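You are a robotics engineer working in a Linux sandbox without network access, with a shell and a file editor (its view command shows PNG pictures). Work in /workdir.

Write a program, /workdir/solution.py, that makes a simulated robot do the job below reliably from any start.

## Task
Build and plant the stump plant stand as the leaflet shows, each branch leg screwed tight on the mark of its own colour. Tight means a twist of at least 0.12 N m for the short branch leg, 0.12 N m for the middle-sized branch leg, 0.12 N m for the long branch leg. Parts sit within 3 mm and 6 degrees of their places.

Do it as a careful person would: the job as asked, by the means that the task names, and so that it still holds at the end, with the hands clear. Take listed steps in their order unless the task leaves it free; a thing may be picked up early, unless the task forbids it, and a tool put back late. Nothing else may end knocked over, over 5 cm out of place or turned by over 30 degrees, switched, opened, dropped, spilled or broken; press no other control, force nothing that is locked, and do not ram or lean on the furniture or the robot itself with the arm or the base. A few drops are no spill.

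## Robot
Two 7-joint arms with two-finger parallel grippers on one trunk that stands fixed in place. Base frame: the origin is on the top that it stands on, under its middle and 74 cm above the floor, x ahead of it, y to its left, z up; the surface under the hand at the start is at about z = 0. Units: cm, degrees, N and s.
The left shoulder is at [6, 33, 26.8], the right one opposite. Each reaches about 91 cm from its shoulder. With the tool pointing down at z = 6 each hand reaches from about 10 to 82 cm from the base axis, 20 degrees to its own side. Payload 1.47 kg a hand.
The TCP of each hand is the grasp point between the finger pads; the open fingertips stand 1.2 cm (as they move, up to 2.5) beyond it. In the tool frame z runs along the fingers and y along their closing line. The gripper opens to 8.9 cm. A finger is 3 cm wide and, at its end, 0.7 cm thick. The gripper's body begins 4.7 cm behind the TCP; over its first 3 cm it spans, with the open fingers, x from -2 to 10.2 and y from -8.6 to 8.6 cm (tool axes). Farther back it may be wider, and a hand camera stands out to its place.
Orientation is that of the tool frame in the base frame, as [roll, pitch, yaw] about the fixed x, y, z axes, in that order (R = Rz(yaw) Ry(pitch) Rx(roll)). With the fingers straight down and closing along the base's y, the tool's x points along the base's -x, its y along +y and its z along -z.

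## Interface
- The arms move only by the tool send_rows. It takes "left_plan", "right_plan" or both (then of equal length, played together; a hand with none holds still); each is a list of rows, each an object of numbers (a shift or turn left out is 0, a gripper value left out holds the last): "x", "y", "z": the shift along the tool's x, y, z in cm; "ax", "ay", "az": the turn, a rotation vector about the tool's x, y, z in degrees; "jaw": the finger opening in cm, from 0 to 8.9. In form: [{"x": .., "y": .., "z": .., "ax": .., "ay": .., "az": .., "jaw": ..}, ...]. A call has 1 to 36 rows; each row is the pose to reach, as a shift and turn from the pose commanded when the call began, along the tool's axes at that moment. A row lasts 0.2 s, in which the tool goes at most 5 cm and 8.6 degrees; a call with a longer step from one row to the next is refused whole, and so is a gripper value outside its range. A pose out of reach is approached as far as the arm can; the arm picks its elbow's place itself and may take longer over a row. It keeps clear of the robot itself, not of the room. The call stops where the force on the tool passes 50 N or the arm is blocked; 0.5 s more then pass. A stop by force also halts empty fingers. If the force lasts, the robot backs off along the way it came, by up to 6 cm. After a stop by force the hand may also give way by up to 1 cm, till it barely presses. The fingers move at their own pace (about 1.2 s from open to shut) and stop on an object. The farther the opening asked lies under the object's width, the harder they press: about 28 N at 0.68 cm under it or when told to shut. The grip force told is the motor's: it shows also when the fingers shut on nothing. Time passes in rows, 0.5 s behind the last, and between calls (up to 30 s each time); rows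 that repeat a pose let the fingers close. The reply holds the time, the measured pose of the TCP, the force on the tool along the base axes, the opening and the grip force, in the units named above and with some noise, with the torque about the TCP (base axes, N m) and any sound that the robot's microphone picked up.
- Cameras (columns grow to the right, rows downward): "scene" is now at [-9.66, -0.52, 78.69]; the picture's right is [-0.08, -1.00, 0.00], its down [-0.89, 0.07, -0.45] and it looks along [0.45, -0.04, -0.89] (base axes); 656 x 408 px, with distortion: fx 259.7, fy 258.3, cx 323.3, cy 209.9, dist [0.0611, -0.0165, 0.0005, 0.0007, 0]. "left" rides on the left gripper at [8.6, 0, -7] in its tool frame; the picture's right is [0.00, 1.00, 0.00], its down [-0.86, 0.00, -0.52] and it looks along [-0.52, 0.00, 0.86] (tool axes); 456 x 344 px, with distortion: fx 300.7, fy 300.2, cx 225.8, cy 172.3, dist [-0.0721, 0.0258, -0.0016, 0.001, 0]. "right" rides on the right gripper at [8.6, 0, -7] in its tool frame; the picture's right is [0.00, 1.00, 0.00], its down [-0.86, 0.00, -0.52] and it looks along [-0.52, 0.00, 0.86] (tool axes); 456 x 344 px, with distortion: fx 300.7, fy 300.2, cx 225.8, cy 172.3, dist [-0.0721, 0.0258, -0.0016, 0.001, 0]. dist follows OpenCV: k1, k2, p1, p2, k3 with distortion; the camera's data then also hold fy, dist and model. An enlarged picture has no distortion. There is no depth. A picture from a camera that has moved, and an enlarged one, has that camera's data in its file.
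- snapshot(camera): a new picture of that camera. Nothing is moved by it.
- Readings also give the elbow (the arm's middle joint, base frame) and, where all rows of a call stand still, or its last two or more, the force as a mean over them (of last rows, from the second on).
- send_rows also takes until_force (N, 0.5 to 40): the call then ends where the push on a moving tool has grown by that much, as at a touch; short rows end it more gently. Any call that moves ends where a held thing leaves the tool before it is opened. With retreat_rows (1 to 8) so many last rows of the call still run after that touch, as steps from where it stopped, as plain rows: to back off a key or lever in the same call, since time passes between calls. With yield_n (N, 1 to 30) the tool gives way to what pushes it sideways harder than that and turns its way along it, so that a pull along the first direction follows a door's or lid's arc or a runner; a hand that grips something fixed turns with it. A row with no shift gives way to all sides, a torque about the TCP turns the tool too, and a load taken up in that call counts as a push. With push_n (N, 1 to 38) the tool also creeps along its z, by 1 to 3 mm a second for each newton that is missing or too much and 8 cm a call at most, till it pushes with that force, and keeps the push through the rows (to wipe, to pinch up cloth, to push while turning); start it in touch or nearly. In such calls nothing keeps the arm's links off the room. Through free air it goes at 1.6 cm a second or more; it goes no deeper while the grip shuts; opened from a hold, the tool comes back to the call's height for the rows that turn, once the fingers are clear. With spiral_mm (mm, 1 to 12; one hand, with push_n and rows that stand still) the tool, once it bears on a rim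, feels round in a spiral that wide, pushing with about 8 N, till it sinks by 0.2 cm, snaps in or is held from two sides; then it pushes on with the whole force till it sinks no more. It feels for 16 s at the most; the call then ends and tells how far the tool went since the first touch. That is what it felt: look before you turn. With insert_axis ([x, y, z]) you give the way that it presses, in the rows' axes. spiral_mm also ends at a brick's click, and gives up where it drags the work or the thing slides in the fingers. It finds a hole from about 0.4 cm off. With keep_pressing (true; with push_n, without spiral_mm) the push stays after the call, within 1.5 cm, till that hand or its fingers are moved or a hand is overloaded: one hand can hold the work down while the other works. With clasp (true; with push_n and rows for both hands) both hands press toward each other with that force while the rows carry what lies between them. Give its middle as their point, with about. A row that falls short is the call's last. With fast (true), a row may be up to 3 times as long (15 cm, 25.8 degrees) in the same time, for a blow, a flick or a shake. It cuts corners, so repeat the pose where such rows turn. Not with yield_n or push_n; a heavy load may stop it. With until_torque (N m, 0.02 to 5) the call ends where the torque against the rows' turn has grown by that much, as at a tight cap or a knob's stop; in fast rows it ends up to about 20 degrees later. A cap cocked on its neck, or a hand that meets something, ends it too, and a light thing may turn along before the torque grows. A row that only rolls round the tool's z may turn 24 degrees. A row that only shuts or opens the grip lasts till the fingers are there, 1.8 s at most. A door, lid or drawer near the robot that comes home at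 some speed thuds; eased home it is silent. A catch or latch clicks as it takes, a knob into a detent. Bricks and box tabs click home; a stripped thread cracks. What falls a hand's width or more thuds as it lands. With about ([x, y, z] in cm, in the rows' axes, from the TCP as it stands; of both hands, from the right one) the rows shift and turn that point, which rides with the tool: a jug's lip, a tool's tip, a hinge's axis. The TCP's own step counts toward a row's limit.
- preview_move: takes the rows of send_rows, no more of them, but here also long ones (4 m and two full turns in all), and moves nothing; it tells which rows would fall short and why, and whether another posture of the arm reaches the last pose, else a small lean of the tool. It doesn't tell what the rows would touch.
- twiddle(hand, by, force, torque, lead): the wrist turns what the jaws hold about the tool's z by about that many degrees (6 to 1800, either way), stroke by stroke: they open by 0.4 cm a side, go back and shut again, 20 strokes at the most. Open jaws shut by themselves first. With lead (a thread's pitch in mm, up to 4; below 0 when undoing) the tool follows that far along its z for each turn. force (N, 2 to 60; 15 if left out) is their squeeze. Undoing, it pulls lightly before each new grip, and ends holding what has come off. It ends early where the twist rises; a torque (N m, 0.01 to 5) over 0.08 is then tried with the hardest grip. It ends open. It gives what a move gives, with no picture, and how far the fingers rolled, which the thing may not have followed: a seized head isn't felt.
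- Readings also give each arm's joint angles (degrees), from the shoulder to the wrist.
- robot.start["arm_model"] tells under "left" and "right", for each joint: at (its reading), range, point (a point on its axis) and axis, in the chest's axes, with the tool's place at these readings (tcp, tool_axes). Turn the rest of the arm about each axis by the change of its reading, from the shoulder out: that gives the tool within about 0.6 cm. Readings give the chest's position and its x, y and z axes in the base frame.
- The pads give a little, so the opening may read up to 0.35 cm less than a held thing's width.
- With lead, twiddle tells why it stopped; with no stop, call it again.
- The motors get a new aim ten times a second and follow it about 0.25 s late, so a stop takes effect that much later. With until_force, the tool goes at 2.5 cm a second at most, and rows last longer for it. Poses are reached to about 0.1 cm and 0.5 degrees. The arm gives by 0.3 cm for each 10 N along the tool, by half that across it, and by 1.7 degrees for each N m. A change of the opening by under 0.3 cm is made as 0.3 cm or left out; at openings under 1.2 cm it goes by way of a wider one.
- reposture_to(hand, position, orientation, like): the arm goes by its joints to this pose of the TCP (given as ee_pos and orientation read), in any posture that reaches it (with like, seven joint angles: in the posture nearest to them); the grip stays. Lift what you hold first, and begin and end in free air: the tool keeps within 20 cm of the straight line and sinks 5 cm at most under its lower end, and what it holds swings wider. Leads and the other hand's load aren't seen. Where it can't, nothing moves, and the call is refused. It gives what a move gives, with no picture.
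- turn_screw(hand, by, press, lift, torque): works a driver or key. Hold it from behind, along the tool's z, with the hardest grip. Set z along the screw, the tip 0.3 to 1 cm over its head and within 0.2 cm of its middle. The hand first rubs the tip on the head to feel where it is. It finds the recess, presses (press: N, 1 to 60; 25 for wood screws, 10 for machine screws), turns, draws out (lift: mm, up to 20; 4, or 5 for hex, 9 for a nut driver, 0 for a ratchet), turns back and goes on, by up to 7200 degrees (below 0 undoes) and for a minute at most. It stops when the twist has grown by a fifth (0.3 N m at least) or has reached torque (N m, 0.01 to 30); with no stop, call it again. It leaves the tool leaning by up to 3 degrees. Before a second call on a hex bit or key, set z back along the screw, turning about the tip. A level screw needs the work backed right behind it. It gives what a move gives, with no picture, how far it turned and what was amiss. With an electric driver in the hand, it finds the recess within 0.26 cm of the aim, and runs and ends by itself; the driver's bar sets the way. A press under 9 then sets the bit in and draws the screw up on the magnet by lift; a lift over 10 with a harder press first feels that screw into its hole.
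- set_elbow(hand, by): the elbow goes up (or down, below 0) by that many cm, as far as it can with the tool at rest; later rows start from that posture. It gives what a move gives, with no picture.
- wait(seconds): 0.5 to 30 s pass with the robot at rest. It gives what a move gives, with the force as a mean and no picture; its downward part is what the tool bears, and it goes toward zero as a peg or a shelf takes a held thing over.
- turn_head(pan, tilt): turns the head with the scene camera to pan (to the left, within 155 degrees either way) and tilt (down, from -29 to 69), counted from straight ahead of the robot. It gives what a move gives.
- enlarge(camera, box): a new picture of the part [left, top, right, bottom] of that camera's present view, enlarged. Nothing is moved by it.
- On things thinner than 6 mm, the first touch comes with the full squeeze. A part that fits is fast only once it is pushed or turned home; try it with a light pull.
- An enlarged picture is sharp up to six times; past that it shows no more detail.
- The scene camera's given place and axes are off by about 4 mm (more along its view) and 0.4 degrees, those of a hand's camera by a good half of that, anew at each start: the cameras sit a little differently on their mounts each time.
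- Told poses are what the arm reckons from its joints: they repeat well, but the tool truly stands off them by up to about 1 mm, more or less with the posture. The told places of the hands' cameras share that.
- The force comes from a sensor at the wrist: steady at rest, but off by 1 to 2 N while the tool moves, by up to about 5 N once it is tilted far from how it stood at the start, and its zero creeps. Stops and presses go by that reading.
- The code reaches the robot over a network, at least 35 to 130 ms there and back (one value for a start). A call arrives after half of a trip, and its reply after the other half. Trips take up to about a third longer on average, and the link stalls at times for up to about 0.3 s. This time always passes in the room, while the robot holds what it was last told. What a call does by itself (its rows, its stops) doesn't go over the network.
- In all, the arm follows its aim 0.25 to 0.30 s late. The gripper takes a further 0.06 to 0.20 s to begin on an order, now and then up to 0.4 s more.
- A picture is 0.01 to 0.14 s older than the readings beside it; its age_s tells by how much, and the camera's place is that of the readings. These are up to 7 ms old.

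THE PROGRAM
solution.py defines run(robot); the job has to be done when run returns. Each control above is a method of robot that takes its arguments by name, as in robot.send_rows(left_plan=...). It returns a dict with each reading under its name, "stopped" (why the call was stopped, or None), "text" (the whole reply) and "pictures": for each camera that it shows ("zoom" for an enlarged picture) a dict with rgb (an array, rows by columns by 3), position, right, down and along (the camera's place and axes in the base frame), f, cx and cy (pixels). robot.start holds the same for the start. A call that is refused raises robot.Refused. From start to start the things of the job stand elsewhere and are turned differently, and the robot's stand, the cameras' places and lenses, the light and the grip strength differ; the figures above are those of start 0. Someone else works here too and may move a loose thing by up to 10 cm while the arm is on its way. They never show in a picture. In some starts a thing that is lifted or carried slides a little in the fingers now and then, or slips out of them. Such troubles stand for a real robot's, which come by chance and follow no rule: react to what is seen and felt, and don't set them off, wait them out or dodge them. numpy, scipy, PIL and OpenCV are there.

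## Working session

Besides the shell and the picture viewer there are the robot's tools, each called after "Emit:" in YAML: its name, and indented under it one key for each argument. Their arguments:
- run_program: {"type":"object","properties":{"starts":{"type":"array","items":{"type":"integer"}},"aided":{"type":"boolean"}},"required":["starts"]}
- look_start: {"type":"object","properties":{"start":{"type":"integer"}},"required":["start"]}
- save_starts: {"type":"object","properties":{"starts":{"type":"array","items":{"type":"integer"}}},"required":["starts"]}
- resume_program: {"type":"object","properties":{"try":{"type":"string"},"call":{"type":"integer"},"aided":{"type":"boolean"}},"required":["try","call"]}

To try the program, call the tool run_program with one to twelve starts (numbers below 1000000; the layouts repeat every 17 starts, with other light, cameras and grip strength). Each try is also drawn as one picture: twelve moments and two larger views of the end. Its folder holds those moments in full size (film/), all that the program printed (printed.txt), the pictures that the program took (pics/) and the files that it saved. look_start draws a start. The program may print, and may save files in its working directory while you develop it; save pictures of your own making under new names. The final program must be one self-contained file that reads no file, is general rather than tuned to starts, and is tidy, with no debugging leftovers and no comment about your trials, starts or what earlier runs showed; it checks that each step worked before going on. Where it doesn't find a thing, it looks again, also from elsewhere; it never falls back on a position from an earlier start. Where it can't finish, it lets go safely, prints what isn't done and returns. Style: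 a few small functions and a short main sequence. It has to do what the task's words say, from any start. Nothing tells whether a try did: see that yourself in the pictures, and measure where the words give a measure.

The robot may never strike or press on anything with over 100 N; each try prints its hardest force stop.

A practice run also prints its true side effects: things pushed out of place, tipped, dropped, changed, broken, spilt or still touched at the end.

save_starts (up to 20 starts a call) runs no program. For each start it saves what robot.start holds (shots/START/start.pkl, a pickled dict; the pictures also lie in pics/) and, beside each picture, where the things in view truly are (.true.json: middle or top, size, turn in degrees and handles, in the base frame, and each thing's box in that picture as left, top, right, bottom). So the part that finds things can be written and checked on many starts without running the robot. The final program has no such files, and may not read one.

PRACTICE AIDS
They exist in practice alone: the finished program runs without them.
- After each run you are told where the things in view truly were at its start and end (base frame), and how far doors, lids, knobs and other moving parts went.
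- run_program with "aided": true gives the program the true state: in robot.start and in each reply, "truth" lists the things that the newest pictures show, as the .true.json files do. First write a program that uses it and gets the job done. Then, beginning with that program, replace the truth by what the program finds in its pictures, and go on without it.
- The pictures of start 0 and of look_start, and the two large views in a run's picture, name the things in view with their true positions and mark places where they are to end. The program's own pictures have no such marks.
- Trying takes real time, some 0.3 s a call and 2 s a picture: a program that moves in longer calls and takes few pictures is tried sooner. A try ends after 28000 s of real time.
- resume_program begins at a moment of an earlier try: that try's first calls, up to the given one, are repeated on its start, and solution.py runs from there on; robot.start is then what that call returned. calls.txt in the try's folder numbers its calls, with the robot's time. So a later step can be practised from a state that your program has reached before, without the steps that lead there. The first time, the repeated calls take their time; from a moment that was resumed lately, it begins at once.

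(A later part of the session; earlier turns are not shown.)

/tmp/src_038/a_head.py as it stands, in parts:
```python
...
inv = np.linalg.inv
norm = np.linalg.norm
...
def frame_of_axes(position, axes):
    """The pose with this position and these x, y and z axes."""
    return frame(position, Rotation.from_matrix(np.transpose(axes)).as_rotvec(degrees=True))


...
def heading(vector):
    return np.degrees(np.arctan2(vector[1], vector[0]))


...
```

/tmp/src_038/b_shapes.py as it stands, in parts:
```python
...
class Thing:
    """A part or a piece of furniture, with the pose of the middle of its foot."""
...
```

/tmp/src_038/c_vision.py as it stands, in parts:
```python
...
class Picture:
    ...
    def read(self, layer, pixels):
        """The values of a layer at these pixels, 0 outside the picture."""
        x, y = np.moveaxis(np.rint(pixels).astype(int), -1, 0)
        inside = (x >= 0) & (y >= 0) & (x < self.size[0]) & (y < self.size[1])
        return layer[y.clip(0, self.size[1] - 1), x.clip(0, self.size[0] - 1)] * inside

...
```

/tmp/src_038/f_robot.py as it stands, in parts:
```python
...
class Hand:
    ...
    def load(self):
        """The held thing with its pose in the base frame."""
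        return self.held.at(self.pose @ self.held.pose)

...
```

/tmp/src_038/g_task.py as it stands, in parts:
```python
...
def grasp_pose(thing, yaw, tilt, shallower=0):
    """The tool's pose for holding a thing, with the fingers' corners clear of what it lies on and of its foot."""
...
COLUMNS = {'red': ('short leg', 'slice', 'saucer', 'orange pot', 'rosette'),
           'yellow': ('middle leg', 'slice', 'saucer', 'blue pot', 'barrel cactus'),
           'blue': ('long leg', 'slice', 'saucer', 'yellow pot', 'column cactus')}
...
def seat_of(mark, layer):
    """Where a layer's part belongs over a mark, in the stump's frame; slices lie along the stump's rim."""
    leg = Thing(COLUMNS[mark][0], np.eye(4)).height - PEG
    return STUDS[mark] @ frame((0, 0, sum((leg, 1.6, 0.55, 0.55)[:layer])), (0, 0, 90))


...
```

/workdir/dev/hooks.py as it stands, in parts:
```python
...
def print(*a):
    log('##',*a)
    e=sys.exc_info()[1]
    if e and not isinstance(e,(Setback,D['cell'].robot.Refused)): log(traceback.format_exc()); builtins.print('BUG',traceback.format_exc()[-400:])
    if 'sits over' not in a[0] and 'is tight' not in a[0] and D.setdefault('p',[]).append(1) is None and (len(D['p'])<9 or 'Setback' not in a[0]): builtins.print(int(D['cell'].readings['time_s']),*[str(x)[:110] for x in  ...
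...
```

Emit:
run_program:
  starts: [110,111,112,114,115,116,117,118,119,120]

```text
start 110: the program ran to its end; ended at 1024 s after 689 calls; force stops 0; side effects: none; picture: runs/038_start110/film.png
truly, at the start (base frame, cm): stump foot middle [38.1, 3.7, 2.9], turned -176.0 degrees; log slice middle [58.1, 4.5, 1.0], turned -148.0 degrees; pot saucer middle [4.3, 15.9, 0.8], turned 178.0 degrees; orange thumb pot middle [16.6, 14.6, 2.1], turned 85.0 degrees; rosette succulent middle [39.0, -10.8, 2.9], turned -91.0 degrees; log slice middle [74.7, 1.8, 1.0], turned -70.0 degrees; pot saucer middle [3.7, -18.8, 0.8], turned 96.0 degrees; blue thumb pot middle [18.7, -3.6, 2.1], turned 141.0 degrees; barrel cactus middle [32.4, -12.4, 3.2], turned -68.0 degrees; log slice middle [71.3, -22.5, 1.0], turned 150.0 degrees; pot saucer middle [11.9, -12.7, 0.8], turned 94.0 degrees; yellow thumb pot middle [10.1, 6.3, 2.1], turned -12.0 degrees; column cactus middle [10.9, -22.4, 4.0], turned -90.0 degrees; short branch leg middle [56.7, -11.9, 1.1], turned 169.0 degrees; middle-sized branch leg middle [21.4, -18.7, 1.1], turned 81.0 degrees; long branch leg middle [61.0, -17.1, 5.9], turned -177.0 degrees
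truly, at the end (base frame, cm): stump foot middle [37.9, 3.8, 2.9], turned -176.0 degrees; log slice middle [37.5, 8.9, 9.0], turned -177.0 degrees; pot saucer middle [42.3, 1.7, 15.6], turned 123.0 degrees; orange thumb pot middle [37.5, 9.0, 12.2], turned 28.0 degrees; rosette succulent middle [37.6, 9.0, 13.6], turned -72.0 degrees; log slice middle [42.4, 1.7, 14.2], turned -116.0 degrees; pot saucer middle [33.8, 1.1, 13.0], turned 175.0 degrees; blue thumb pot middle [33.7, 1.2, 14.8], turned 175.0 degrees; barrel cactus middle [33.7, 1.2, 16.5], turned -49.0 degrees; log slice middle [33.8, 1.0, 11.6], turned 125.0 degrees; pot saucer middle [37.5, 9.0, 10.4], turned 69.0 degrees; yellow thumb pot middle [42.3, 1.8, 17.4], turned -53.0 degrees; column cactus middle [42.3, 1.8, 19.9], turned -86.0 degrees; short branch leg middle [37.5, 8.8, 7.1], turned 154.0 degrees; middle-sized branch leg middle [33.8, 1.0, 8.4], turned -146.0 degrees; long branch leg middle [42.4, 1.7, 9.7], turned -142.0 degrees
The short leg sits over the red mark.
The short leg is tight.
The middle leg sits over the yellow mark.
The middle leg is tight.
The long leg sits over the blue mark.
The long leg is tight.
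The slice sits over the red mark.
The slice sits over the yellow mark.
The slice sits over the blue mark.
The saucer sits over the red mark.
The saucer sits over the yellow mark.
The saucer sits over the blue mark.
The orange pot sits over the red mark.
The blue pot sits over the yellow mark.
The yellow pot sits over the blue mark.
The rosette sits over the red mark.
The barrel cactus sits over the yellow mark.
The column cactus sits over the blue mark.
The stand is built and planted.

start 111: the program ran to its end; ended at 1099 s after 691 calls; force stops 0; side effects: none; picture: runs/038_start111/film.png
truly, at the start (base frame, cm): stump foot middle [35.9, -20.8, 2.9], turned -53.0 degrees; log slice middle [20.0, -14.1, 1.0], turned 47.0 degrees; pot saucer middle [44.5, -37.1, 0.8], turned -53.0 degrees; orange thumb pot middle [55.2, -13.2, 2.1], turned -145.0 degrees; rosette succulent middle [52.5, -33.5, 2.9], turned -11.0 degrees; log slice middle [10.3, -8.5, 1.0], turned 85.0 degrees; pot saucer middle [47.8, -9.0, 0.8], turned 86.0 degrees; blue thumb pot middle [78.6, -24.8, 2.1], turned -22.0 degrees; barrel cactus middle [53.5, -41.9, 3.2], turned 54.0 degrees; log slice middle [39.4, 27.9, 1.0], turned 159.0 degrees; pot saucer middle [68.9, -33.6, 0.8], turned -34.0 degrees; yellow thumb pot middle [57.5, -25.5, 2.1], turned -172.0 degrees; column cactus middle [59.8, -39.1, 4.0], turned -129.0 degrees; short branch leg middle [11.6, 2.2, 1.1], turned -20.0 degrees; middle-sized branch leg middle [17.8, 8.7, 1.1], turned -119.0 degrees; long branch leg middle [33.2, 5.8, 5.9], turned -46.0 degrees
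truly, at the end (base frame, cm): stump foot middle [35.9, -20.8, 2.9], turned -53.0 degrees; log slice middle [35.3, -15.8, 14.2], turned 8.0 degrees; pot saucer middle [40.6, -22.7, 13.0], turned -15.0 degrees; orange thumb pot middle [32.1, -23.9, 12.2], turned -96.0 degrees; rosette succulent middle [32.2, -23.9, 13.6], turned 12.0 degrees; log slice middle [40.6, -22.7, 11.6], turned 66.0 degrees; pot saucer middle [35.4, -15.9, 15.6], turned 123.0 degrees; blue thumb pot middle [40.7, -22.7, 14.8], turned -37.0 degrees; barrel cactus middle [40.7, -22.6, 16.5], turned 77.0 degrees; log slice middle [32.0, -23.8, 9.0], turned 127.0 degrees; pot saucer middle [32.1, -23.8, 10.4], turned -71.0 degrees; yellow thumb pot middle [35.4, -15.8, 17.4], turned -149.0 degrees; column cactus middle [35.4, -15.8, 19.9], turned -91.0 degrees; middle-sized branch leg middle [40.6, -22.7, 8.4], turned -48.0 degrees; long branch leg middle [35.3, -15.8, 9.7], turned -64.0 degrees
The short leg sits over the red mark.
The short leg is tight.
The middle leg sits over the yellow mark.
The middle leg is tight.
The long leg sits over the blue mark.
The long leg is tight.
The slice sits over the red mark.
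Setback: the fingers missed the slice.
The slice sits over the yellow mark.
The slice sits over the blue mark.
The saucer sits over the red mark.
The saucer sits over the yellow mark.
The saucer sits over the blue mark.
The orange pot sits over the red mark.
The blue pot sits over the yellow mark.
The yellow pot sits over the blue mark.
The rosette sits over the red mark.
The barrel cactus sits over the yellow mark.
The column cactus sits over the blue mark.
The stand is built and planted.

start 112: the program ran to its end; ended at 1122 s after 693 calls; force stops 0; side effects: none; picture: runs/038_start112/film.png
truly, at the start (base frame, cm): stump foot middle [39.5, -7.2, 2.9], turned -93.0 degrees; log slice middle [58.3, 13.5, 1.0], turned -135.0 degrees; pot saucer middle [73.8, -7.8, 0.8], turned -174.0 degrees; orange thumb pot middle [74.3, 30.3, 2.1], turned -19.0 degrees; rosette succulent middle [55.9, 1.9, 2.9], turned -46.0 degrees; log slice middle [7.8, 11.9, 1.0], turned 163.0 degrees; pot saucer middle [67.2, 1.2, 0.8], turned 112.0 degrees; blue thumb pot middle [60.6, -10.2, 2.1], turned 9.0 degrees; barrel cactus middle [80.4, -3.0, 3.2], turned 80.0 degrees; log slice middle [21.0, -16.7, 1.0], turned -100.0 degrees; pot saucer middle [70.3, 9.9, 0.8], turned 70.0 degrees; yellow thumb pot middle [79.3, 4.8, 2.1], turned 109.0 degrees; column cactus middle [68.4, 17.9, 4.0], turned -170.0 degrees; short branch leg middle [17.3, 2.2, 1.1], turned 82.0 degrees; middle-sized branch leg middle [30.0, 15.5, 2.3], turned -23.0 degrees; long branch leg middle [24.4, 17.5, 5.9], turned 4.0 degrees
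truly, at the end (base frame, cm): stump foot middle [39.2, -7.5, 2.9], turned -93.0 degrees; log slice middle [42.0, -3.3, 14.2], turned -34.0 degrees; pot saucer middle [41.9, -3.3, 15.6], turned 154.0 degrees; orange thumb pot middle [34.1, -7.3, 12.2], turned 23.0 degrees; rosette succulent middle [34.0, -7.3, 13.6], turned -33.0 degrees; log slice middle [34.2, -7.2, 9.0], turned 86.0 degrees; pot saucer middle [41.4, -11.9, 13.0], turned -161.0 degrees; blue thumb pot middle [41.5, -11.9, 14.8], turned 36.0 degrees; barrel cactus middle [41.4, -11.9, 16.5], turned 81.0 degrees; log slice middle [41.5, -12.0, 11.6], turned -153.0 degrees; pot saucer middle [34.1, -7.3, 10.4], turned 52.0 degrees; yellow thumb pot middle [42.0, -3.4, 17.4], turned 120.0 degrees; column cactus middle [42.0, -3.5, 19.9], turned 157.0 degrees; middle-sized branch leg middle [41.5, -12.0, 8.4], turned -30.0 degrees; long branch leg middle [42.0, -3.3, 9.7], turned -10.0 degrees
The short leg sits over the red mark.
The short leg is tight.
The middle leg sits over the yellow mark.
The middle leg is tight.
The long leg sits over the blue mark.
The long leg is tight.
The slice sits over the red mark.
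The slice sits over the yellow mark.
The slice sits over the blue mark.
The saucer sits over the red mark.
Setback: the fingers missed the saucer.
The saucer sits over the yellow mark.
The saucer sits over the blue mark.
The orange pot sits over the red mark.
The blue pot sits over the yellow mark.
The yellow pot sits over the blue mark.
The rosette sits over the red mark.
The barrel cactus sits over the yellow mark.
The column cactus sits over the blue mark.
The stand is built and planted.

start 114: the program ran to its end; ended at 1112 s after 705 calls; force stops 0; side effects: none; picture: runs/038_start114/film.png
truly, at the start (base frame, cm): stump foot middle [43.8, 4.7, 2.9], turned 90.0 degrees; log slice middle [30.6, -12.3, 1.0], turned 93.0 degrees; pot saucer middle [75.4, -21.1, 0.8], turned -56.0 degrees; orange thumb pot middle [82.6, 7.5, 2.1], turned -173.0 degrees; rosette succulent middle [56.5, 11.1, 2.9], turned 6.0 degrees; log slice middle [18.9, -8.5, 1.0], turned -126.0 degrees; pot saucer middle [72.2, 24.3, 0.8], turned -114.0 degrees; blue thumb pot middle [73.1, -1.2, 2.1], turned 32.0 degrees; barrel cactus middle [69.2, 7.1, 3.2], turned -4.0 degrees; log slice middle [7.1, 20.3, 1.0], turned -103.0 degrees; pot saucer middle [55.1, -18.7, 0.8], turned -135.0 degrees; yellow thumb pot middle [68.4, 14.0, 2.1], turned -85.0 degrees; column cactus middle [52.0, -10.8, 4.0], turned 33.0 degrees; short branch leg middle [45.7, 19.4, 1.1], turned 114.0 degrees; middle-sized branch leg middle [9.7, 12.6, 1.1], turned 148.0 degrees; long branch leg middle [18.3, 17.1, 5.9], turned -18.0 degrees
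truly, at the end (base frame, cm): stump foot middle [43.7, 4.9, 2.9], turned 91.0 degrees; log slice middle [48.8, 5.0, 9.0], turned 89.0 degrees; pot saucer middle [41.3, 9.3, 13.0], turned 35.0 degrees; orange thumb pot middle [48.8, 5.1, 12.2], turned -136.0 degrees; rosette succulent middle [48.8, 5.2, 13.6], turned -7.0 degrees; log slice middle [41.2, 9.2, 11.6], turned -149.0 degrees; pot saucer middle [48.8, 5.0, 10.4], turned 157.0 degrees; blue thumb pot middle [41.3, 9.4, 14.8], turned 84.0 degrees; barrel cactus middle [41.3, 9.3, 16.5], turned -18.0 degrees; log slice middle [41.3, 0.6, 14.2], turned -31.0 degrees; pot saucer middle [41.3, 0.6, 15.6], turned -119.0 degrees; yellow thumb pot middle [41.3, 0.6, 17.4], turned -115.0 degrees; column cactus middle [41.2, 0.7, 19.9], turned 33.0 degrees; short branch leg middle [48.7, 5.0, 7.1], turned -30.0 degrees; middle-sized branch leg middle [41.2, 9.2, 8.4], turned -6.0 degrees; long branch leg middle [41.3, 0.6, 9.7], turned -43.0 degrees
The short leg sits over the red mark.
The short leg is tight.
The middle leg sits over the yellow mark.
The middle leg is tight.
The long leg sits over the blue mark.
The long leg is tight.
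The slice sits over the red mark.
The slice sits over the yellow mark.
The slice sits over the blue mark.
The saucer sits over the red mark.
The saucer sits over the yellow mark.
The saucer sits over the blue mark.
The orange pot sits over the red mark.
The blue pot sits over the yellow mark.
The yellow pot sits over the blue mark.
The rosette sits over the red mark.
The barrel cactus sits over the yellow mark.
The column cactus sits over the blue mark.
The stand is built and planted.

start 115: the program ran to its end; ended at 1034 s after 680 calls; force stops 0; side effects: none; picture: runs/038_start115/film.png
truly, at the start (base frame, cm): stump foot middle [42.2, -7.9, 2.9], turned 20.0 degrees; log slice middle [10.3, 8.9, 1.0], turned -172.0 degrees; pot saucer middle [63.1, -17.7, 0.8], turned -9.0 degrees; orange thumb pot middle [84.9, -1.5, 2.1], turned -22.0 degrees; rosette succulent middle [77.8, -4.6, 2.9], turned 172.0 degrees; log slice middle [9.0, -11.8, 1.0], turned -24.0 degrees; pot saucer middle [61.3, -9.9, 0.8], turned -176.0 degrees; blue thumb pot middle [44.6, 17.5, 2.1], turned -98.0 degrees; barrel cactus middle [63.1, 12.4, 3.2], turned 9.0 degrees; log slice middle [21.0, 3.6, 1.0], turned -10.0 degrees; pot saucer middle [73.8, 26.9, 0.8], turned 118.0 degrees; yellow thumb pot middle [69.5, -0.8, 2.1], turned -57.0 degrees; column cactus middle [58.7, 1.2, 4.0], turned -106.0 degrees; short branch leg middle [39.3, 10.7, 1.1], turned -81.0 degrees; middle-sized branch leg middle [22.8, -4.5, 1.1], turned 26.0 degrees; long branch leg middle [19.6, 16.6, 5.9], turned -4.0 degrees
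truly, at the end (base frame, cm): stump foot middle [42.1, -8.0, 2.9], turned 20.0 degrees; log slice middle [43.9, -12.7, 9.0], turned -160.0 degrees; pot saucer middle [44.0, -12.6, 10.4], turned 72.0 degrees; orange thumb pot middle [44.1, -12.7, 12.2], turned -1.0 degrees; rosette succulent middle [44.0, -12.6, 13.6], turned -93.0 degrees; log slice middle [37.2, -7.1, 14.2], turned 80.0 degrees; pot saucer middle [37.3, -7.1, 15.6], turned 115.0 degrees; blue thumb pot middle [45.5, -4.1, 14.8], turned -77.0 degrees; barrel cactus middle [45.6, -4.2, 16.5], turned -15.0 degrees; log slice middle [45.3, -4.1, 11.6], turned -44.0 degrees; pot saucer middle [45.4, -4.1, 13.0], turned -25.0 degrees; yellow thumb pot middle [37.4, -7.1, 17.4], turned -17.0 degrees; column cactus middle [37.3, -7.2, 19.9], turned -129.0 degrees; short branch leg middle [43.9, -12.6, 7.1], turned 120.0 degrees; long branch leg middle [37.2, -7.1, 9.7], turned -44.0 degrees
The short leg sits over the red mark.
The short leg is tight.
The middle leg sits over the yellow mark.
The middle leg is tight.
The long leg sits over the blue mark.
The long leg is tight.
The slice sits over the red mark.
The slice sits over the yellow mark.
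The slice sits over the blue mark.
The saucer sits over the red mark.
The saucer sits over the yellow mark.
The saucer sits over the blue mark.
The orange pot sits over the red mark.
The blue pot sits over the yellow mark.
Setback: the yellow pot does not sit in its place.
The yellow pot sits over the blue mark.
The rosette sits over the red mark.
The barrel cactus sits over the yellow mark.
The column cactus sits over the blue mark.
The stand is built and planted.

start 116: the program ran to its end; ended at 1034 s after 682 calls; force stops 0; side effects: none; picture: runs/038_start116/film.png
truly, at the start (base frame, cm): stump foot middle [32.4, -22.6, 2.9], turned 56.0 degrees; log slice middle [28.5, -3.8, 1.0], turned 38.0 degrees; pot saucer middle [41.7, -35.9, 0.8], turned 104.0 degrees; orange thumb pot middle [69.3, -34.4, 2.1], turned 5.0 degrees; rosette succulent middle [50.5, -44.6, 2.9], turned -3.0 degrees; log slice middle [10.8, -16.8, 1.0], turned 77.0 degrees; pot saucer middle [75.4, -13.3, 0.8], turned 22.0 degrees; blue thumb pot middle [52.8, -28.2, 2.1], turned -51.0 degrees; barrel cactus middle [56.6, -21.1, 3.2], turned 25.0 degrees; log slice middle [23.3, 11.1, 1.0], turned 141.0 degrees; pot saucer middle [64.2, -41.1, 0.8], turned -163.0 degrees; yellow thumb pot middle [51.6, -13.3, 2.1], turned 153.0 degrees; column cactus middle [40.8, -2.2, 4.0], turned 111.0 degrees; short branch leg middle [34.4, 20.0, 1.1], turned -141.0 degrees; middle-sized branch leg middle [16.8, 3.0, 1.1], turned 58.0 degrees; long branch leg middle [31.0, 14.2, 5.9], turned -45.0 degrees
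truly, at the end (base frame, cm): stump foot middle [32.4, -22.5, 2.9], turned 56.0 degrees; log slice middle [32.8, -17.5, 11.6], turned -5.0 degrees; pot saucer middle [36.6, -25.4, 10.4], turned -169.0 degrees; orange thumb pot middle [36.7, -25.3, 12.2], turned 61.0 degrees; rosette succulent middle [36.7, -25.3, 13.6], turned 24.0 degrees; log slice middle [36.5, -25.3, 9.0], turned 57.0 degrees; pot saucer middle [28.0, -24.6, 15.6], turned 33.0 degrees; blue thumb pot middle [32.9, -17.4, 14.8], turned -55.0 degrees; barrel cactus middle [32.9, -17.4, 16.5], turned 37.0 degrees; log slice middle [27.9, -24.7, 14.2], turned 115.0 degrees; pot saucer middle [32.8, -17.5, 13.0], turned -17.0 degrees; yellow thumb pot middle [28.1, -24.7, 17.4], turned 149.0 degrees; column cactus middle [28.0, -24.6, 19.9], turned 91.0 degrees; short branch leg middle [36.5, -25.4, 7.1], turned -52.0 degrees; long branch leg middle [27.9, -24.7, 9.7], turned -51.0 degrees
The short leg sits over the red mark.
The short leg is tight.
The middle leg sits over the yellow mark.
The middle leg is tight.
The long leg sits over the blue mark.
The long leg is tight.
The slice sits over the red mark.
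The slice sits over the yellow mark.
The slice sits over the blue mark.
The saucer sits over the red mark.
The saucer sits over the yellow mark.
The saucer sits over the blue mark.
The orange pot sits over the red mark.
The blue pot sits over the yellow mark.
The yellow pot sits over the blue mark.
The rosette sits over the red mark.
The barrel cactus sits over the yellow mark.
The column cactus sits over the blue mark.
The stand is built and planted.

start 117: the program ran to its end; ended at 1099 s after 739 calls; force stops 0; side effects: none; picture: runs/038_start117/film.png
truly, at the start (base frame, cm): stump foot middle [26.9, -33.5, 2.9], turned -129.0 degrees; log slice middle [46.8, -28.9, 1.0], turned -85.0 degrees; pot saucer middle [47.4, -39.1, 0.8], turned -45.0 degrees; orange thumb pot middle [27.2, -58.5, 2.1], turned -151.0 degrees; rosette succulent middle [41.0, -52.6, 2.9], turned -26.0 degrees; log slice middle [6.0, -19.7, 1.0], turned -148.0 degrees; pot saucer middle [11.2, -52.8, 0.8], turned 124.0 degrees; blue thumb pot middle [50.7, -62.6, 2.1], turned 52.0 degrees; barrel cactus middle [14.9, -61.2, 3.2], turned -103.0 degrees; log slice middle [35.9, -8.8, 1.0], turned 35.0 degrees; pot saucer middle [38.7, -60.1, 0.8], turned 106.0 degrees; yellow thumb pot middle [52.9, -72.9, 2.1], turned 132.0 degrees; column cactus middle [42.2, -72.1, 4.0], turned -137.0 degrees; short branch leg middle [26.2, -8.0, 1.1], turned -166.0 degrees; middle-sized branch leg middle [44.6, 0.6, 1.1], turned -167.0 degrees; long branch leg middle [47.0, -6.9, 5.9], turned -90.0 degrees
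truly, at the end (base frame, cm): stump foot middle [26.9, -33.8, 2.9], turned -130.0 degrees; log slice middle [26.1, -38.8, 11.6], turned -9.0 degrees; pot saucer middle [23.2, -30.6, 10.4], turned -10.0 degrees; orange thumb pot middle [23.2, -30.6, 12.2], turned -71.0 degrees; rosette succulent middle [23.2, -30.6, 13.6], turned 8.0 degrees; log slice middle [31.6, -32.1, 14.2], turned 111.0 degrees; pot saucer middle [26.1, -38.8, 13.0], turned -36.0 degrees; blue thumb pot middle [26.2, -38.7, 14.8], turned 42.0 degrees; barrel cactus middle [26.2, -38.7, 16.5], turned -53.0 degrees; log slice middle [23.1, -30.6, 9.0], turned -130.0 degrees; pot saucer middle [31.6, -32.2, 15.6], turned 126.0 degrees; yellow thumb pot middle [31.7, -32.2, 17.4], turned 170.0 degrees; column cactus middle [31.8, -32.2, 19.9], turned -87.0 degrees; middle-sized branch leg middle [26.0, -38.7, 8.4], turned 157.0 degrees; long branch leg middle [31.6, -32.1, 9.7], turned -109.0 degrees
Setback: the short leg slipped out of the fingers.
The short leg sits over the red mark.
The short leg is tight.
The middle leg sits over the yellow mark.
The middle leg is tight.
The long leg sits over the blue mark.
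The long leg is tight.
Setback: the slice does not sit in its place.
The slice sits over the red mark.
The slice sits over the yellow mark.
The slice sits over the blue mark.
The saucer sits over the red mark.
The saucer sits over the yellow mark.
The saucer sits over the blue mark.
The orange pot sits over the red mark.
The blue pot sits over the yellow mark.
The yellow pot sits over the blue mark.
The rosette sits over the red mark.
The barrel cactus sits over the yellow mark.
The column cactus sits over the blue mark.
The stand is built and planted.

start 118: the program ran to its end; ended at 1122 s after 722 calls; force stops 0; side effects: none; picture: runs/038_start118/film.png
truly, at the start (base frame, cm): stump foot middle [28.0, -29.6, 2.9], turned -51.0 degrees; log slice middle [10.1, -21.6, 1.0], turned -82.0 degrees; pot saucer middle [48.5, -17.6, 0.8], turned 30.0 degrees; orange thumb pot middle [62.5, -40.5, 2.1], turned -166.0 degrees; rosette succulent middle [48.5, -31.0, 2.9], turned 84.0 degrees; log slice middle [7.2, -8.7, 1.0], turned 50.0 degrees; pot saucer middle [70.5, -34.4, 0.8], turned -178.0 degrees; blue thumb pot middle [67.7, -23.9, 2.1], turned 110.0 degrees; log slice middle [36.5, -11.9, 1.0], turned -68.0 degrees; pot saucer middle [42.5, -52.2, 0.8], turned 93.0 degrees; yellow thumb pot middle [41.9, -21.8, 2.1], turned 126.0 degrees; column cactus middle [41.9, -41.1, 4.0], turned -8.0 degrees; short branch leg middle [20.6, 12.0, 1.1], turned 112.0 degrees; middle-sized branch leg middle [10.3, 7.8, 1.1], turned 103.0 degrees; long branch leg middle [16.3, 1.4, 5.9], turned -24.0 degrees; plant stand leaflet middle [52.6, -0.3, 13.3], turned -46.0 degrees
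truly, at the end (base frame, cm): stump foot middle [28.1, -29.1, 2.9], turned -48.0 degrees; log slice middle [27.0, -24.2, 14.2], turned -170.0 degrees; pot saucer middle [27.1, -24.1, 15.6], turned 177.0 degrees; orange thumb pot middle [24.4, -32.3, 12.2], turned -109.0 degrees; rosette succulent middle [24.4, -32.3, 13.6], turned 81.0 degrees; log slice middle [32.9, -30.6, 11.6], turned 72.0 degrees; pot saucer middle [24.3, -32.4, 10.4], turned 74.0 degrees; blue thumb pot middle [32.9, -30.6, 14.8], turned 105.0 degrees; barrel cactus middle [32.9, -30.5, 16.5], turned -91.0 degrees; log slice middle [24.4, -32.4, 9.0], turned -49.0 degrees; pot saucer middle [32.9, -30.6, 13.0], turned 135.0 degrees; yellow thumb pot middle [27.1, -24.0, 17.4], turned 136.0 degrees; column cactus middle [27.1, -23.9, 19.9], turned 34.0 degrees; long branch leg middle [27.0, -24.2, 9.7], turned -161.0 degrees
The short leg sits over the red mark.
The short leg is tight.
The middle leg sits over the yellow mark.
The middle leg is tight.
The long leg sits over the blue mark.
The long leg is tight.
The slice sits over the red mark.
The slice sits over the yellow mark.
The slice sits over the blue mark.
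The saucer sits over the red mark.
The saucer sits over the yellow mark.
The saucer sits over the blue mark.
The orange pot sits over the red mark.
The blue pot sits over the yellow mark.
The yellow pot sits over the blue mark.
The rosette sits over the red mark.
The barrel cactus sits over the yellow mark.
The column cactus sits over the blue mark.
The stand is built and planted.

start 119: the program ran to its end; ended at 1009 s after 665 calls; force stops 0; side effects: none; picture: runs/038_start119/film.png
truly, at the start (base frame, cm): stump foot middle [30.9, -17.6, 2.9], turned 38.0 degrees; log slice middle [13.6, 9.3, 1.0], turned 37.0 degrees; pot saucer middle [42.2, -27.9, 0.8], turned -34.0 degrees; orange thumb pot middle [65.6, -31.0, 2.1], turned 32.0 degrees; log slice middle [6.8, -10.2, 1.0], turned 103.0 degrees; pot saucer middle [50.2, -36.5, 0.8], turned -17.0 degrees; blue thumb pot middle [53.6, -28.2, 2.1], turned -59.0 degrees; barrel cactus middle [41.9, -44.9, 3.2], turned -132.0 degrees; log slice middle [21.5, -2.3, 1.0], turned 143.0 degrees; pot saucer middle [69.4, -16.0, 0.8], turned -72.0 degrees; yellow thumb pot middle [61.6, -39.6, 2.1], turned 119.0 degrees; column cactus middle [50.7, -46.3, 4.0], turned 58.0 degrees; short branch leg middle [24.6, 2.6, 1.1], turned -139.0 degrees; middle-sized branch leg middle [21.8, 14.7, 1.1], turned -20.0 degrees; long branch leg middle [25.7, 9.7, 5.9], turned -39.0 degrees; plant stand leaflet middle [52.5, 6.3, 13.3], turned -43.0 degrees
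truly, at the end (base frame, cm): stump foot middle [30.9, -17.7, 2.9], turned 37.0 degrees; log slice middle [32.8, -13.1, 11.6], turned -23.0 degrees; pot saucer middle [26.1, -18.4, 15.6], turned -42.0 degrees; orange thumb pot middle [34.1, -21.7, 12.2], turned 99.0 degrees; rosette succulent middle [34.1, -21.7, 13.6], turned -124.0 degrees; log slice middle [26.0, -18.4, 14.2], turned -83.0 degrees; pot saucer middle [32.9, -13.1, 13.0], turned 81.0 degrees; blue thumb pot middle [33.0, -13.0, 14.8], turned -96.0 degrees; barrel cactus middle [33.0, -13.0, 16.5], turned -80.0 degrees; log slice middle [34.0, -21.7, 9.0], turned -142.0 degrees; pot saucer middle [34.1, -21.7, 10.4], turned 160.0 degrees; yellow thumb pot middle [26.1, -18.3, 17.4], turned 156.0 degrees; column cactus middle [26.1, -18.4, 19.9], turned 107.0 degrees; middle-sized branch leg middle [32.8, -13.1, 8.4], turned -63.0 degrees; long branch leg middle [25.9, -18.3, 9.7], turned -77.0 degrees
Setback: the fingers missed the slice.
The short leg sits over the red mark.
The short leg is tight.
The middle leg sits over the yellow mark.
The middle leg is tight.
The long leg sits over the blue mark.
The long leg is tight.
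The slice sits over the red mark.
The slice sits over the yellow mark.
The slice sits over the blue mark.
The saucer sits over the red mark.
The saucer sits over the yellow mark.
The saucer sits over the blue mark.
The orange pot sits over the red mark.
The blue pot sits over the yellow mark.
The yellow pot sits over the blue mark.
The rosette sits over the red mark.
The barrel cactus sits over the yellow mark.
The column cactus sits over the blue mark.
The stand is built and planted.

start 120: the program ran to its end; ended at 1038 s after 681 calls; force stops 0; side effects: none; picture: runs/038_start120/film.png
truly, at the start (base frame, cm): stump foot middle [35.4, -17.3, 2.9], turned -22.0 degrees; log slice middle [27.9, 2.8, 1.0], turned -10.0 degrees; pot saucer middle [46.7, -1.2, 0.8], turned 66.0 degrees; orange thumb pot middle [56.5, -31.3, 2.1], turned -128.0 degrees; rosette succulent middle [54.5, -24.0, 2.9], turned 57.0 degrees; log slice middle [8.3, -19.6, 1.0], turned 111.0 degrees; pot saucer middle [65.0, -23.4, 0.8], turned 174.0 degrees; blue thumb pot middle [53.8, -52.3, 2.1], turned -86.0 degrees; barrel cactus middle [48.1, -32.5, 3.2], turned 165.0 degrees; log slice middle [15.8, 13.1, 1.0], turned 69.0 degrees; pot saucer middle [76.5, -31.9, 0.8], turned -138.0 degrees; yellow thumb pot middle [66.4, -38.2, 2.1], turned -78.0 degrees; column cactus middle [57.8, -15.3, 4.0], turned -28.0 degrees; short branch leg middle [40.3, 3.6, 2.3], turned -143.0 degrees; middle-sized branch leg middle [37.7, 16.0, 1.1], turned -152.0 degrees; long branch leg middle [31.0, 14.2, 5.9], turned -45.0 degrees
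truly, at the end (base frame, cm): stump foot middle [35.4, -17.3, 2.9], turned -22.0 degrees; log slice middle [33.5, -21.9, 9.0], turned -23.0 degrees; pot saucer middle [33.6, -21.9, 10.4], turned 44.0 degrees; orange thumb pot middle [33.6, -22.0, 12.2], turned -16.0 degrees; rosette succulent middle [33.7, -22.0, 13.6], turned 66.0 degrees; log slice middle [32.3, -13.4, 14.2], turned 38.0 degrees; pot saucer middle [32.3, -13.4, 15.6], turned -41.0 degrees; blue thumb pot middle [40.5, -16.7, 14.8], turned -3.0 degrees; barrel cactus middle [40.5, -16.8, 16.5], turned -172.0 degrees; log slice middle [40.4, -16.6, 11.6], turned 97.0 degrees; pot saucer middle [40.4, -16.6, 13.0], turned -175.0 degrees; yellow thumb pot middle [32.5, -13.5, 17.4], turned -40.0 degrees; column cactus middle [32.5, -13.5, 19.9], turned -5.0 degrees; short branch leg middle [33.5, -22.0, 7.1], turned -174.0 degrees; middle-sized branch leg middle [40.3, -16.6, 8.4], turned -97.0 degrees; long branch leg middle [32.3, -13.4, 9.7], turned -111.0 degrees
The short leg sits over the red mark.
The short leg is tight.
The middle leg sits over the yellow mark.
The middle leg is tight.
The long leg sits over the blue mark.
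The long leg is tight.
The slice sits over the red mark.
Setback: the fingers did not get down to the slice.
The slice sits over the yellow mark.
The slice sits over the blue mark.
The saucer sits over the red mark.
The saucer sits over the yellow mark.
The saucer sits over the blue mark.
The orange pot sits over the red mark.
The blue pot sits over the yellow mark.
The yellow pot sits over the blue mark.
The rosette sits over the red mark.
The barrel cactus sits over the yellow mark.
The column cactus sits over the blue mark.
The stand is built and planted.
```

```bash
cd /workdir; cat > /tmp/bias.py <<'E'
exec(open('/workdir/dev/lib.py').read())
import json
# slice, saucer, pot, plant for red; yellow; blue
T='''038 110 37.5 8.9 37.5 9.0 37.5 9.0 37.6 9.0; 33.8 1.0 33.8 1.1 33.7 1.2 33.7 1.2; 42.4 1.7 42.3 1.7 42.3 1.8 42.3 1.8
038 111 32.0 -23.8 32.1 -23.8 32.1 -23.9 32.2 -23.9; 40.6 -22.7 40.6 -22.7 40.7 -22.7 40.7 -22.6; 35.3 -15.8 35.4 -15.9 35.4 -15.8 35.4 -15.8
038 112 34.2 -7.2 34.1 -7.3 34.1 -7.3 34.0 -7.3; 41.5 -12.0 41.4 -11.9 41.5 -11.9 41.4 -11.9; 42.0 -3.3 41.9 -3.3 42.0 -3.4 42.0 -3.5
038 114 48.8 5.0 48.8 5.0 48.8 5.1 48.8 5.2; 41.2 9.2 41.3 9.3 41.3 9.4 41.3 9.3; 41.3 0.6 41.3 0.6 41.3 0.6 41.2 0.7
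038 115 43.9 -12.7 44.0 -12.6 44.1 -12.7 44.0 -12.6; 45.3 -4.1 45.4 -4.1 45.5 -4.1 45.6 -4.2; 37.2 -7.1 37.3 -7.1 37.4 -7.1 37.3 -7.2
038 116 36.5 -25.3 36.6 -25.4 36.7 -25.3 36.7 -25.3; 32.8 -17.5 32.8 -17.5 32.9 -17.4 32.9 -17.4; 27.9 -24.7 28.0 -24.6 28.1 -24.7 28.0 -24.6
038 117 23.1 -30.6 23.2 -30.6 23.2 -30.6 23.2 -30.6; 26.1 -38.8 26.1 -38.8 26.2 -38.7 26.2 -38.7; 31.6 -32.1 31.6 -32.2 31.7 -32.2 31.8 -32.2
038 118 24.4 -32.4 24.3 -32.4 24.4 -32.3 24.4 -32.3; 32.9 -30.6 32.9 -30.6 32.9 -30.6 32.9 -30.5; 27.0 -24.2 27.1 -24.1 27.1 -24.0 27.1 -23.9
038 119 34.0 -21.7 34.1 -21.7 34.1 -21.7 34.1 -21.7; 32.8 -13.1 32.9 -13.1 33.0 -13.0 33.0 -13.0; 26.0 -18.4 26.1 -18.4 26.1 -18.3 26.1 -18.4
038 120 33.5 -21.9 33.6 -21.9 33.6 -22.0 33.7 -22.0; 40.4 -16.6 40.4 -16.6 40.5 -16.7 40.5 -16.8; 32.3 -13.4 32.3 -13.4 32.5 -13.5 32.5 -13.5
037 99 36.2 -25.4 36.2 -25.5 36.1 -25.6 36.0 -25.7; 32.5 -17.5 32.5 -17.5 32.5 -17.4 32.5 -17.5; 27.6 -24.7 27.6 -24.7 27.4 -24.7 27.4 -24.7
037 101 23.8 -32.7 23.8 -32.7 23.8 -32.8 23.7 -32.8; 32.4 -31.5 32.4 -31.4 32.3 -31.5 32.2 -31.4; 27.1 -24.6 27.0 -24.7 27.0 -24.7 26.9 -24.7
037 102 34.0 -21.7 34.0 -21.8 34.0 -21.8 34.1 -21.8; 32.7 -13.1 32.8 -13.2 32.9 -13.1 32.9 -13.2; 26.0 -18.5 26.0 -18.5 26.1 -18.5 26.1 -18.5
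037 103 33.6 -21.8 33.5 -21.7 33.5 -21.7 33.5 -21.7; 40.5 -16.6 40.6 -16.6 40.5 -16.6 40.4 -16.6; 32.5 -13.2 32.6 -13.1 32.5 -13.1 32.5 -13.0
037 104 24.4 -24.0 24.4 -24.1 24.5 -24.1 24.5 -24.1; 27.4 -32.2 27.5 -32.2 27.5 -32.2 27.6 -32.2; 32.9 -25.5 33.0 -25.5 33.0 -25.6 33.0 -25.6
037 105 39.7 -26.7 39.8 -26.7 39.8 -26.7 39.7 -26.7; 39.1 -18.1 39.2 -18.1 39.2 -18.0 39.3 -18.0; 31.9 -22.8 32.0 -22.8 32.1 -22.8 32.0 -22.8
037 106 44.2 -6.3 44.2 -6.3 44.2 -6.3 44.2 -6.3; 48.7 1.0 48.7 1.1 48.7 1.1 48.7 1.2; 40.0 1.2 40.0 1.3 40.0 1.3 40.1 1.3
037 107 22.7 -11.5 22.7 -11.4 22.7 -11.4 22.8 -11.4; 30.1 -16.0 30.2 -16.0 30.2 -15.9 30.2 -15.8; 30.2 -7.3 30.3 -7.3 30.4 -7.2 30.4 -7.2
037 108 21.4 -36.3 21.4 -36.4 21.3 -36.4 21.4 -36.4; 29.1 -40.3 29.1 -40.4 29.2 -40.4 29.2 -40.3; 28.7 -31.6 28.7 -31.7 28.9 -31.8 28.9 -31.7
037 109 24.1 -18.0 24.2 -18.1 24.2 -18.1 24.2 -18.2; 27.0 -26.2 27.1 -26.2 27.1 -26.2 27.2 -26.3; 32.7 -19.6 32.7 -19.6 32.8 -19.6 32.8 -19.7
037 113 17.4 -18.8 17.3 -18.9 17.4 -19.0 17.5 -19.0; 25.3 -22.4 25.4 -22.4 25.3 -22.5 25.3 -22.5; 24.5 -13.8 24.4 -13.8 24.4 -13.8 24.4 -13.8'''
R={2:[],3:[],4:[]}
for line in T.split('\n'):
    b,n,rest=line.split(' ',2); run=f'/workdir/runs/{b}_start{n}'
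    tools=[]
    for f in sorted(glob.glob(run+'/pics/*_zoom.json'),key=lambda f:int(os.path.basename(f).split('_')[0])):
        d=json.load(open(f)); C=frame_of_axes(d['position'],[d['right'],d['down'],d['along']])
        tools.append(C@inv(frame_of_axes((8.6,0,-7),[(0,1,0),(-.857,0,-.515),(-.515,0,.857)])))
    for m,col in zip(COLUMNS,rest.split(';')):
        p=np.array(col.split(),float).reshape(4,2)
        for l in (2,3,4):
            k=COLUMNS[m][l]; g=grasp_pose(Thing(k,np.eye(4)),0,0)[2,3]; z=seat_of(m,l)[2,3]+g+7
            c=[t for t in tools if norm(t[:2,3]-p[0])<1.3 and abs(t[2,3]-z)<.7 and t[2,2]<-.99]
            if not c: print('none',n,m,l); continue
            t=c[-1]; R[l].append(np.r_[(p[l-1]-p[0])@t[:2,:2],(p[l-1]-p[l-2])@t[:2,:2],p[l-1]-p[0],heading(t[:,0])])
for l in R:
    a=np.array(R[l]); print(l,len(a),'tool vs slice',a[:,:2].mean(0).round(3),a[:,:2].std(0).round(3),'vs under',a[:,2:4].mean(0).round(3),'base',a[:,4:6].mean(0).round(3),a[:,4:6].std(0).round(3),'max',norm(a[:,:2],axis=1).max().round(2),'>.25',(norm(a[:,:2],axis=1)>.25).sum())
print(np.array(R[3])[:,[0,1,6]].round(2)[:30].T)
E
python3 /tmp/bias.py
```

```text
2 63 tool vs slice [0.022 0.006] [0.071 0.067] vs under [0.022 0.006] base [ 0.029 -0.002] [0.07  0.065] max 0.14 >.25 0
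3 63 tool vs slice [-0.023  0.013] [0.102 0.105] vs under [-0.021  0.018] base [0.056 0.003] [0.099 0.096] max 0.28 >.25 1
4 63 tool vs slice [ 0.049 -0.016] [0.108 0.133] vs under [ 0.031 -0.011] base [0.056 0.005] [0.121 0.12 ] max 0.36 >.25 3
[[  -0.1    -0.21    0.01    0.02    0.01    0.04   -0.09    0.07    0.04    0.      0.21    0.     -0.08   -0.18   -0.15   -0.17    0.11    0.07    0.08
    -0.12   -0.11    0.07    0.      0.18    0.06   -0.17   -0.13   -0.06   -0.13   -0.2 ]
 [  -0.01   -0.08   -0.14    0.14   -0.1    -0.09    0.11   -0.07    0.09   -0.1    -0.07    0.      0.18    0.09    0.13    0.11    0.09    0.19   -0.06
    -0.08    0.09   -0.08    0.     -0.14   -0.08   -0.15   -0.05    0.13    0.05    0.09]
 [ -85.98  -41.22   48.16   37.74  -82.76  -66.68   -3.02   42.04  -23.06    0.87   46.01 -104.94  114.75  154.76  140.2   145.7    86.14   70.96  -39.97
  -100.22   94.84   41.09  -34.17   26.26  -52.55 -112.28 -112.7    67.94  113.38  128.84]]
```

View /workdir/runs/038_start117/film.png

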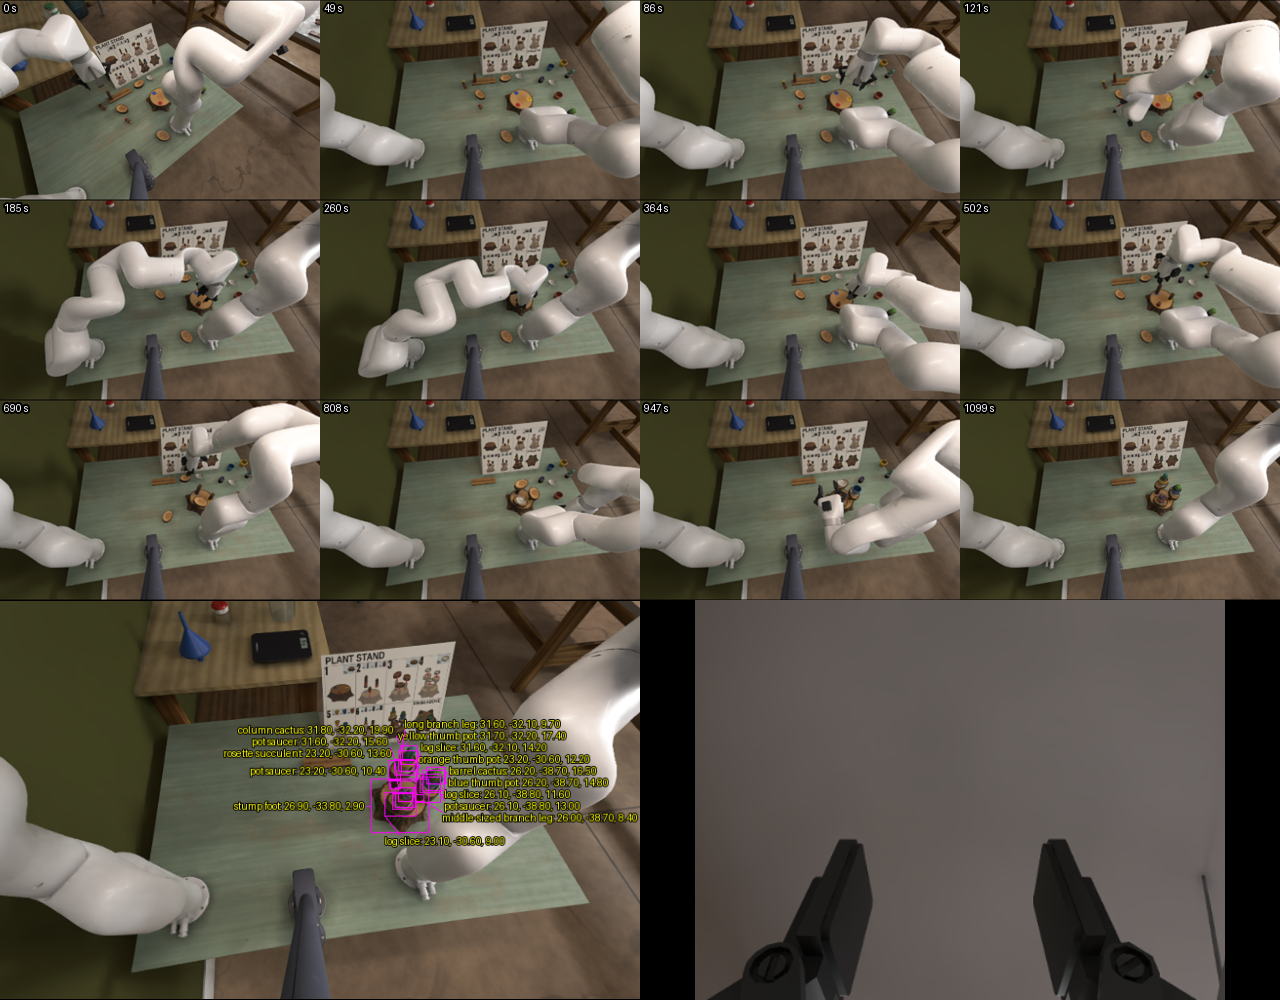

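```bash
cd /workdir; cmp solution.py runs/038_start110/solution.py && echo same; grep -nE "^(import|from) " solution.py | tr '\n' ';'; echo; grep -nE "open\(|pickle|truth|start [0-9]|trial" solution.py | head; head -12 solution.py
```

```text
same
5:import contextlib;6:import copy;7:import functools;8:import itertools;9:from collections import defaultdict, namedtuple;11:import cv2;12:import numpy as np;13:from scipy.optimize import minimize;14:from scipy.spatial.transform import Rotation;
"""Builds and plants the stump plant stand.

Lengths are in cm and angles in degrees; a pose is a 4x4 matrix in the base frame.
"""
import contextlib
import copy
import functools
import itertools
from collections import defaultdict, namedtuple

import cv2
import numpy as np
```

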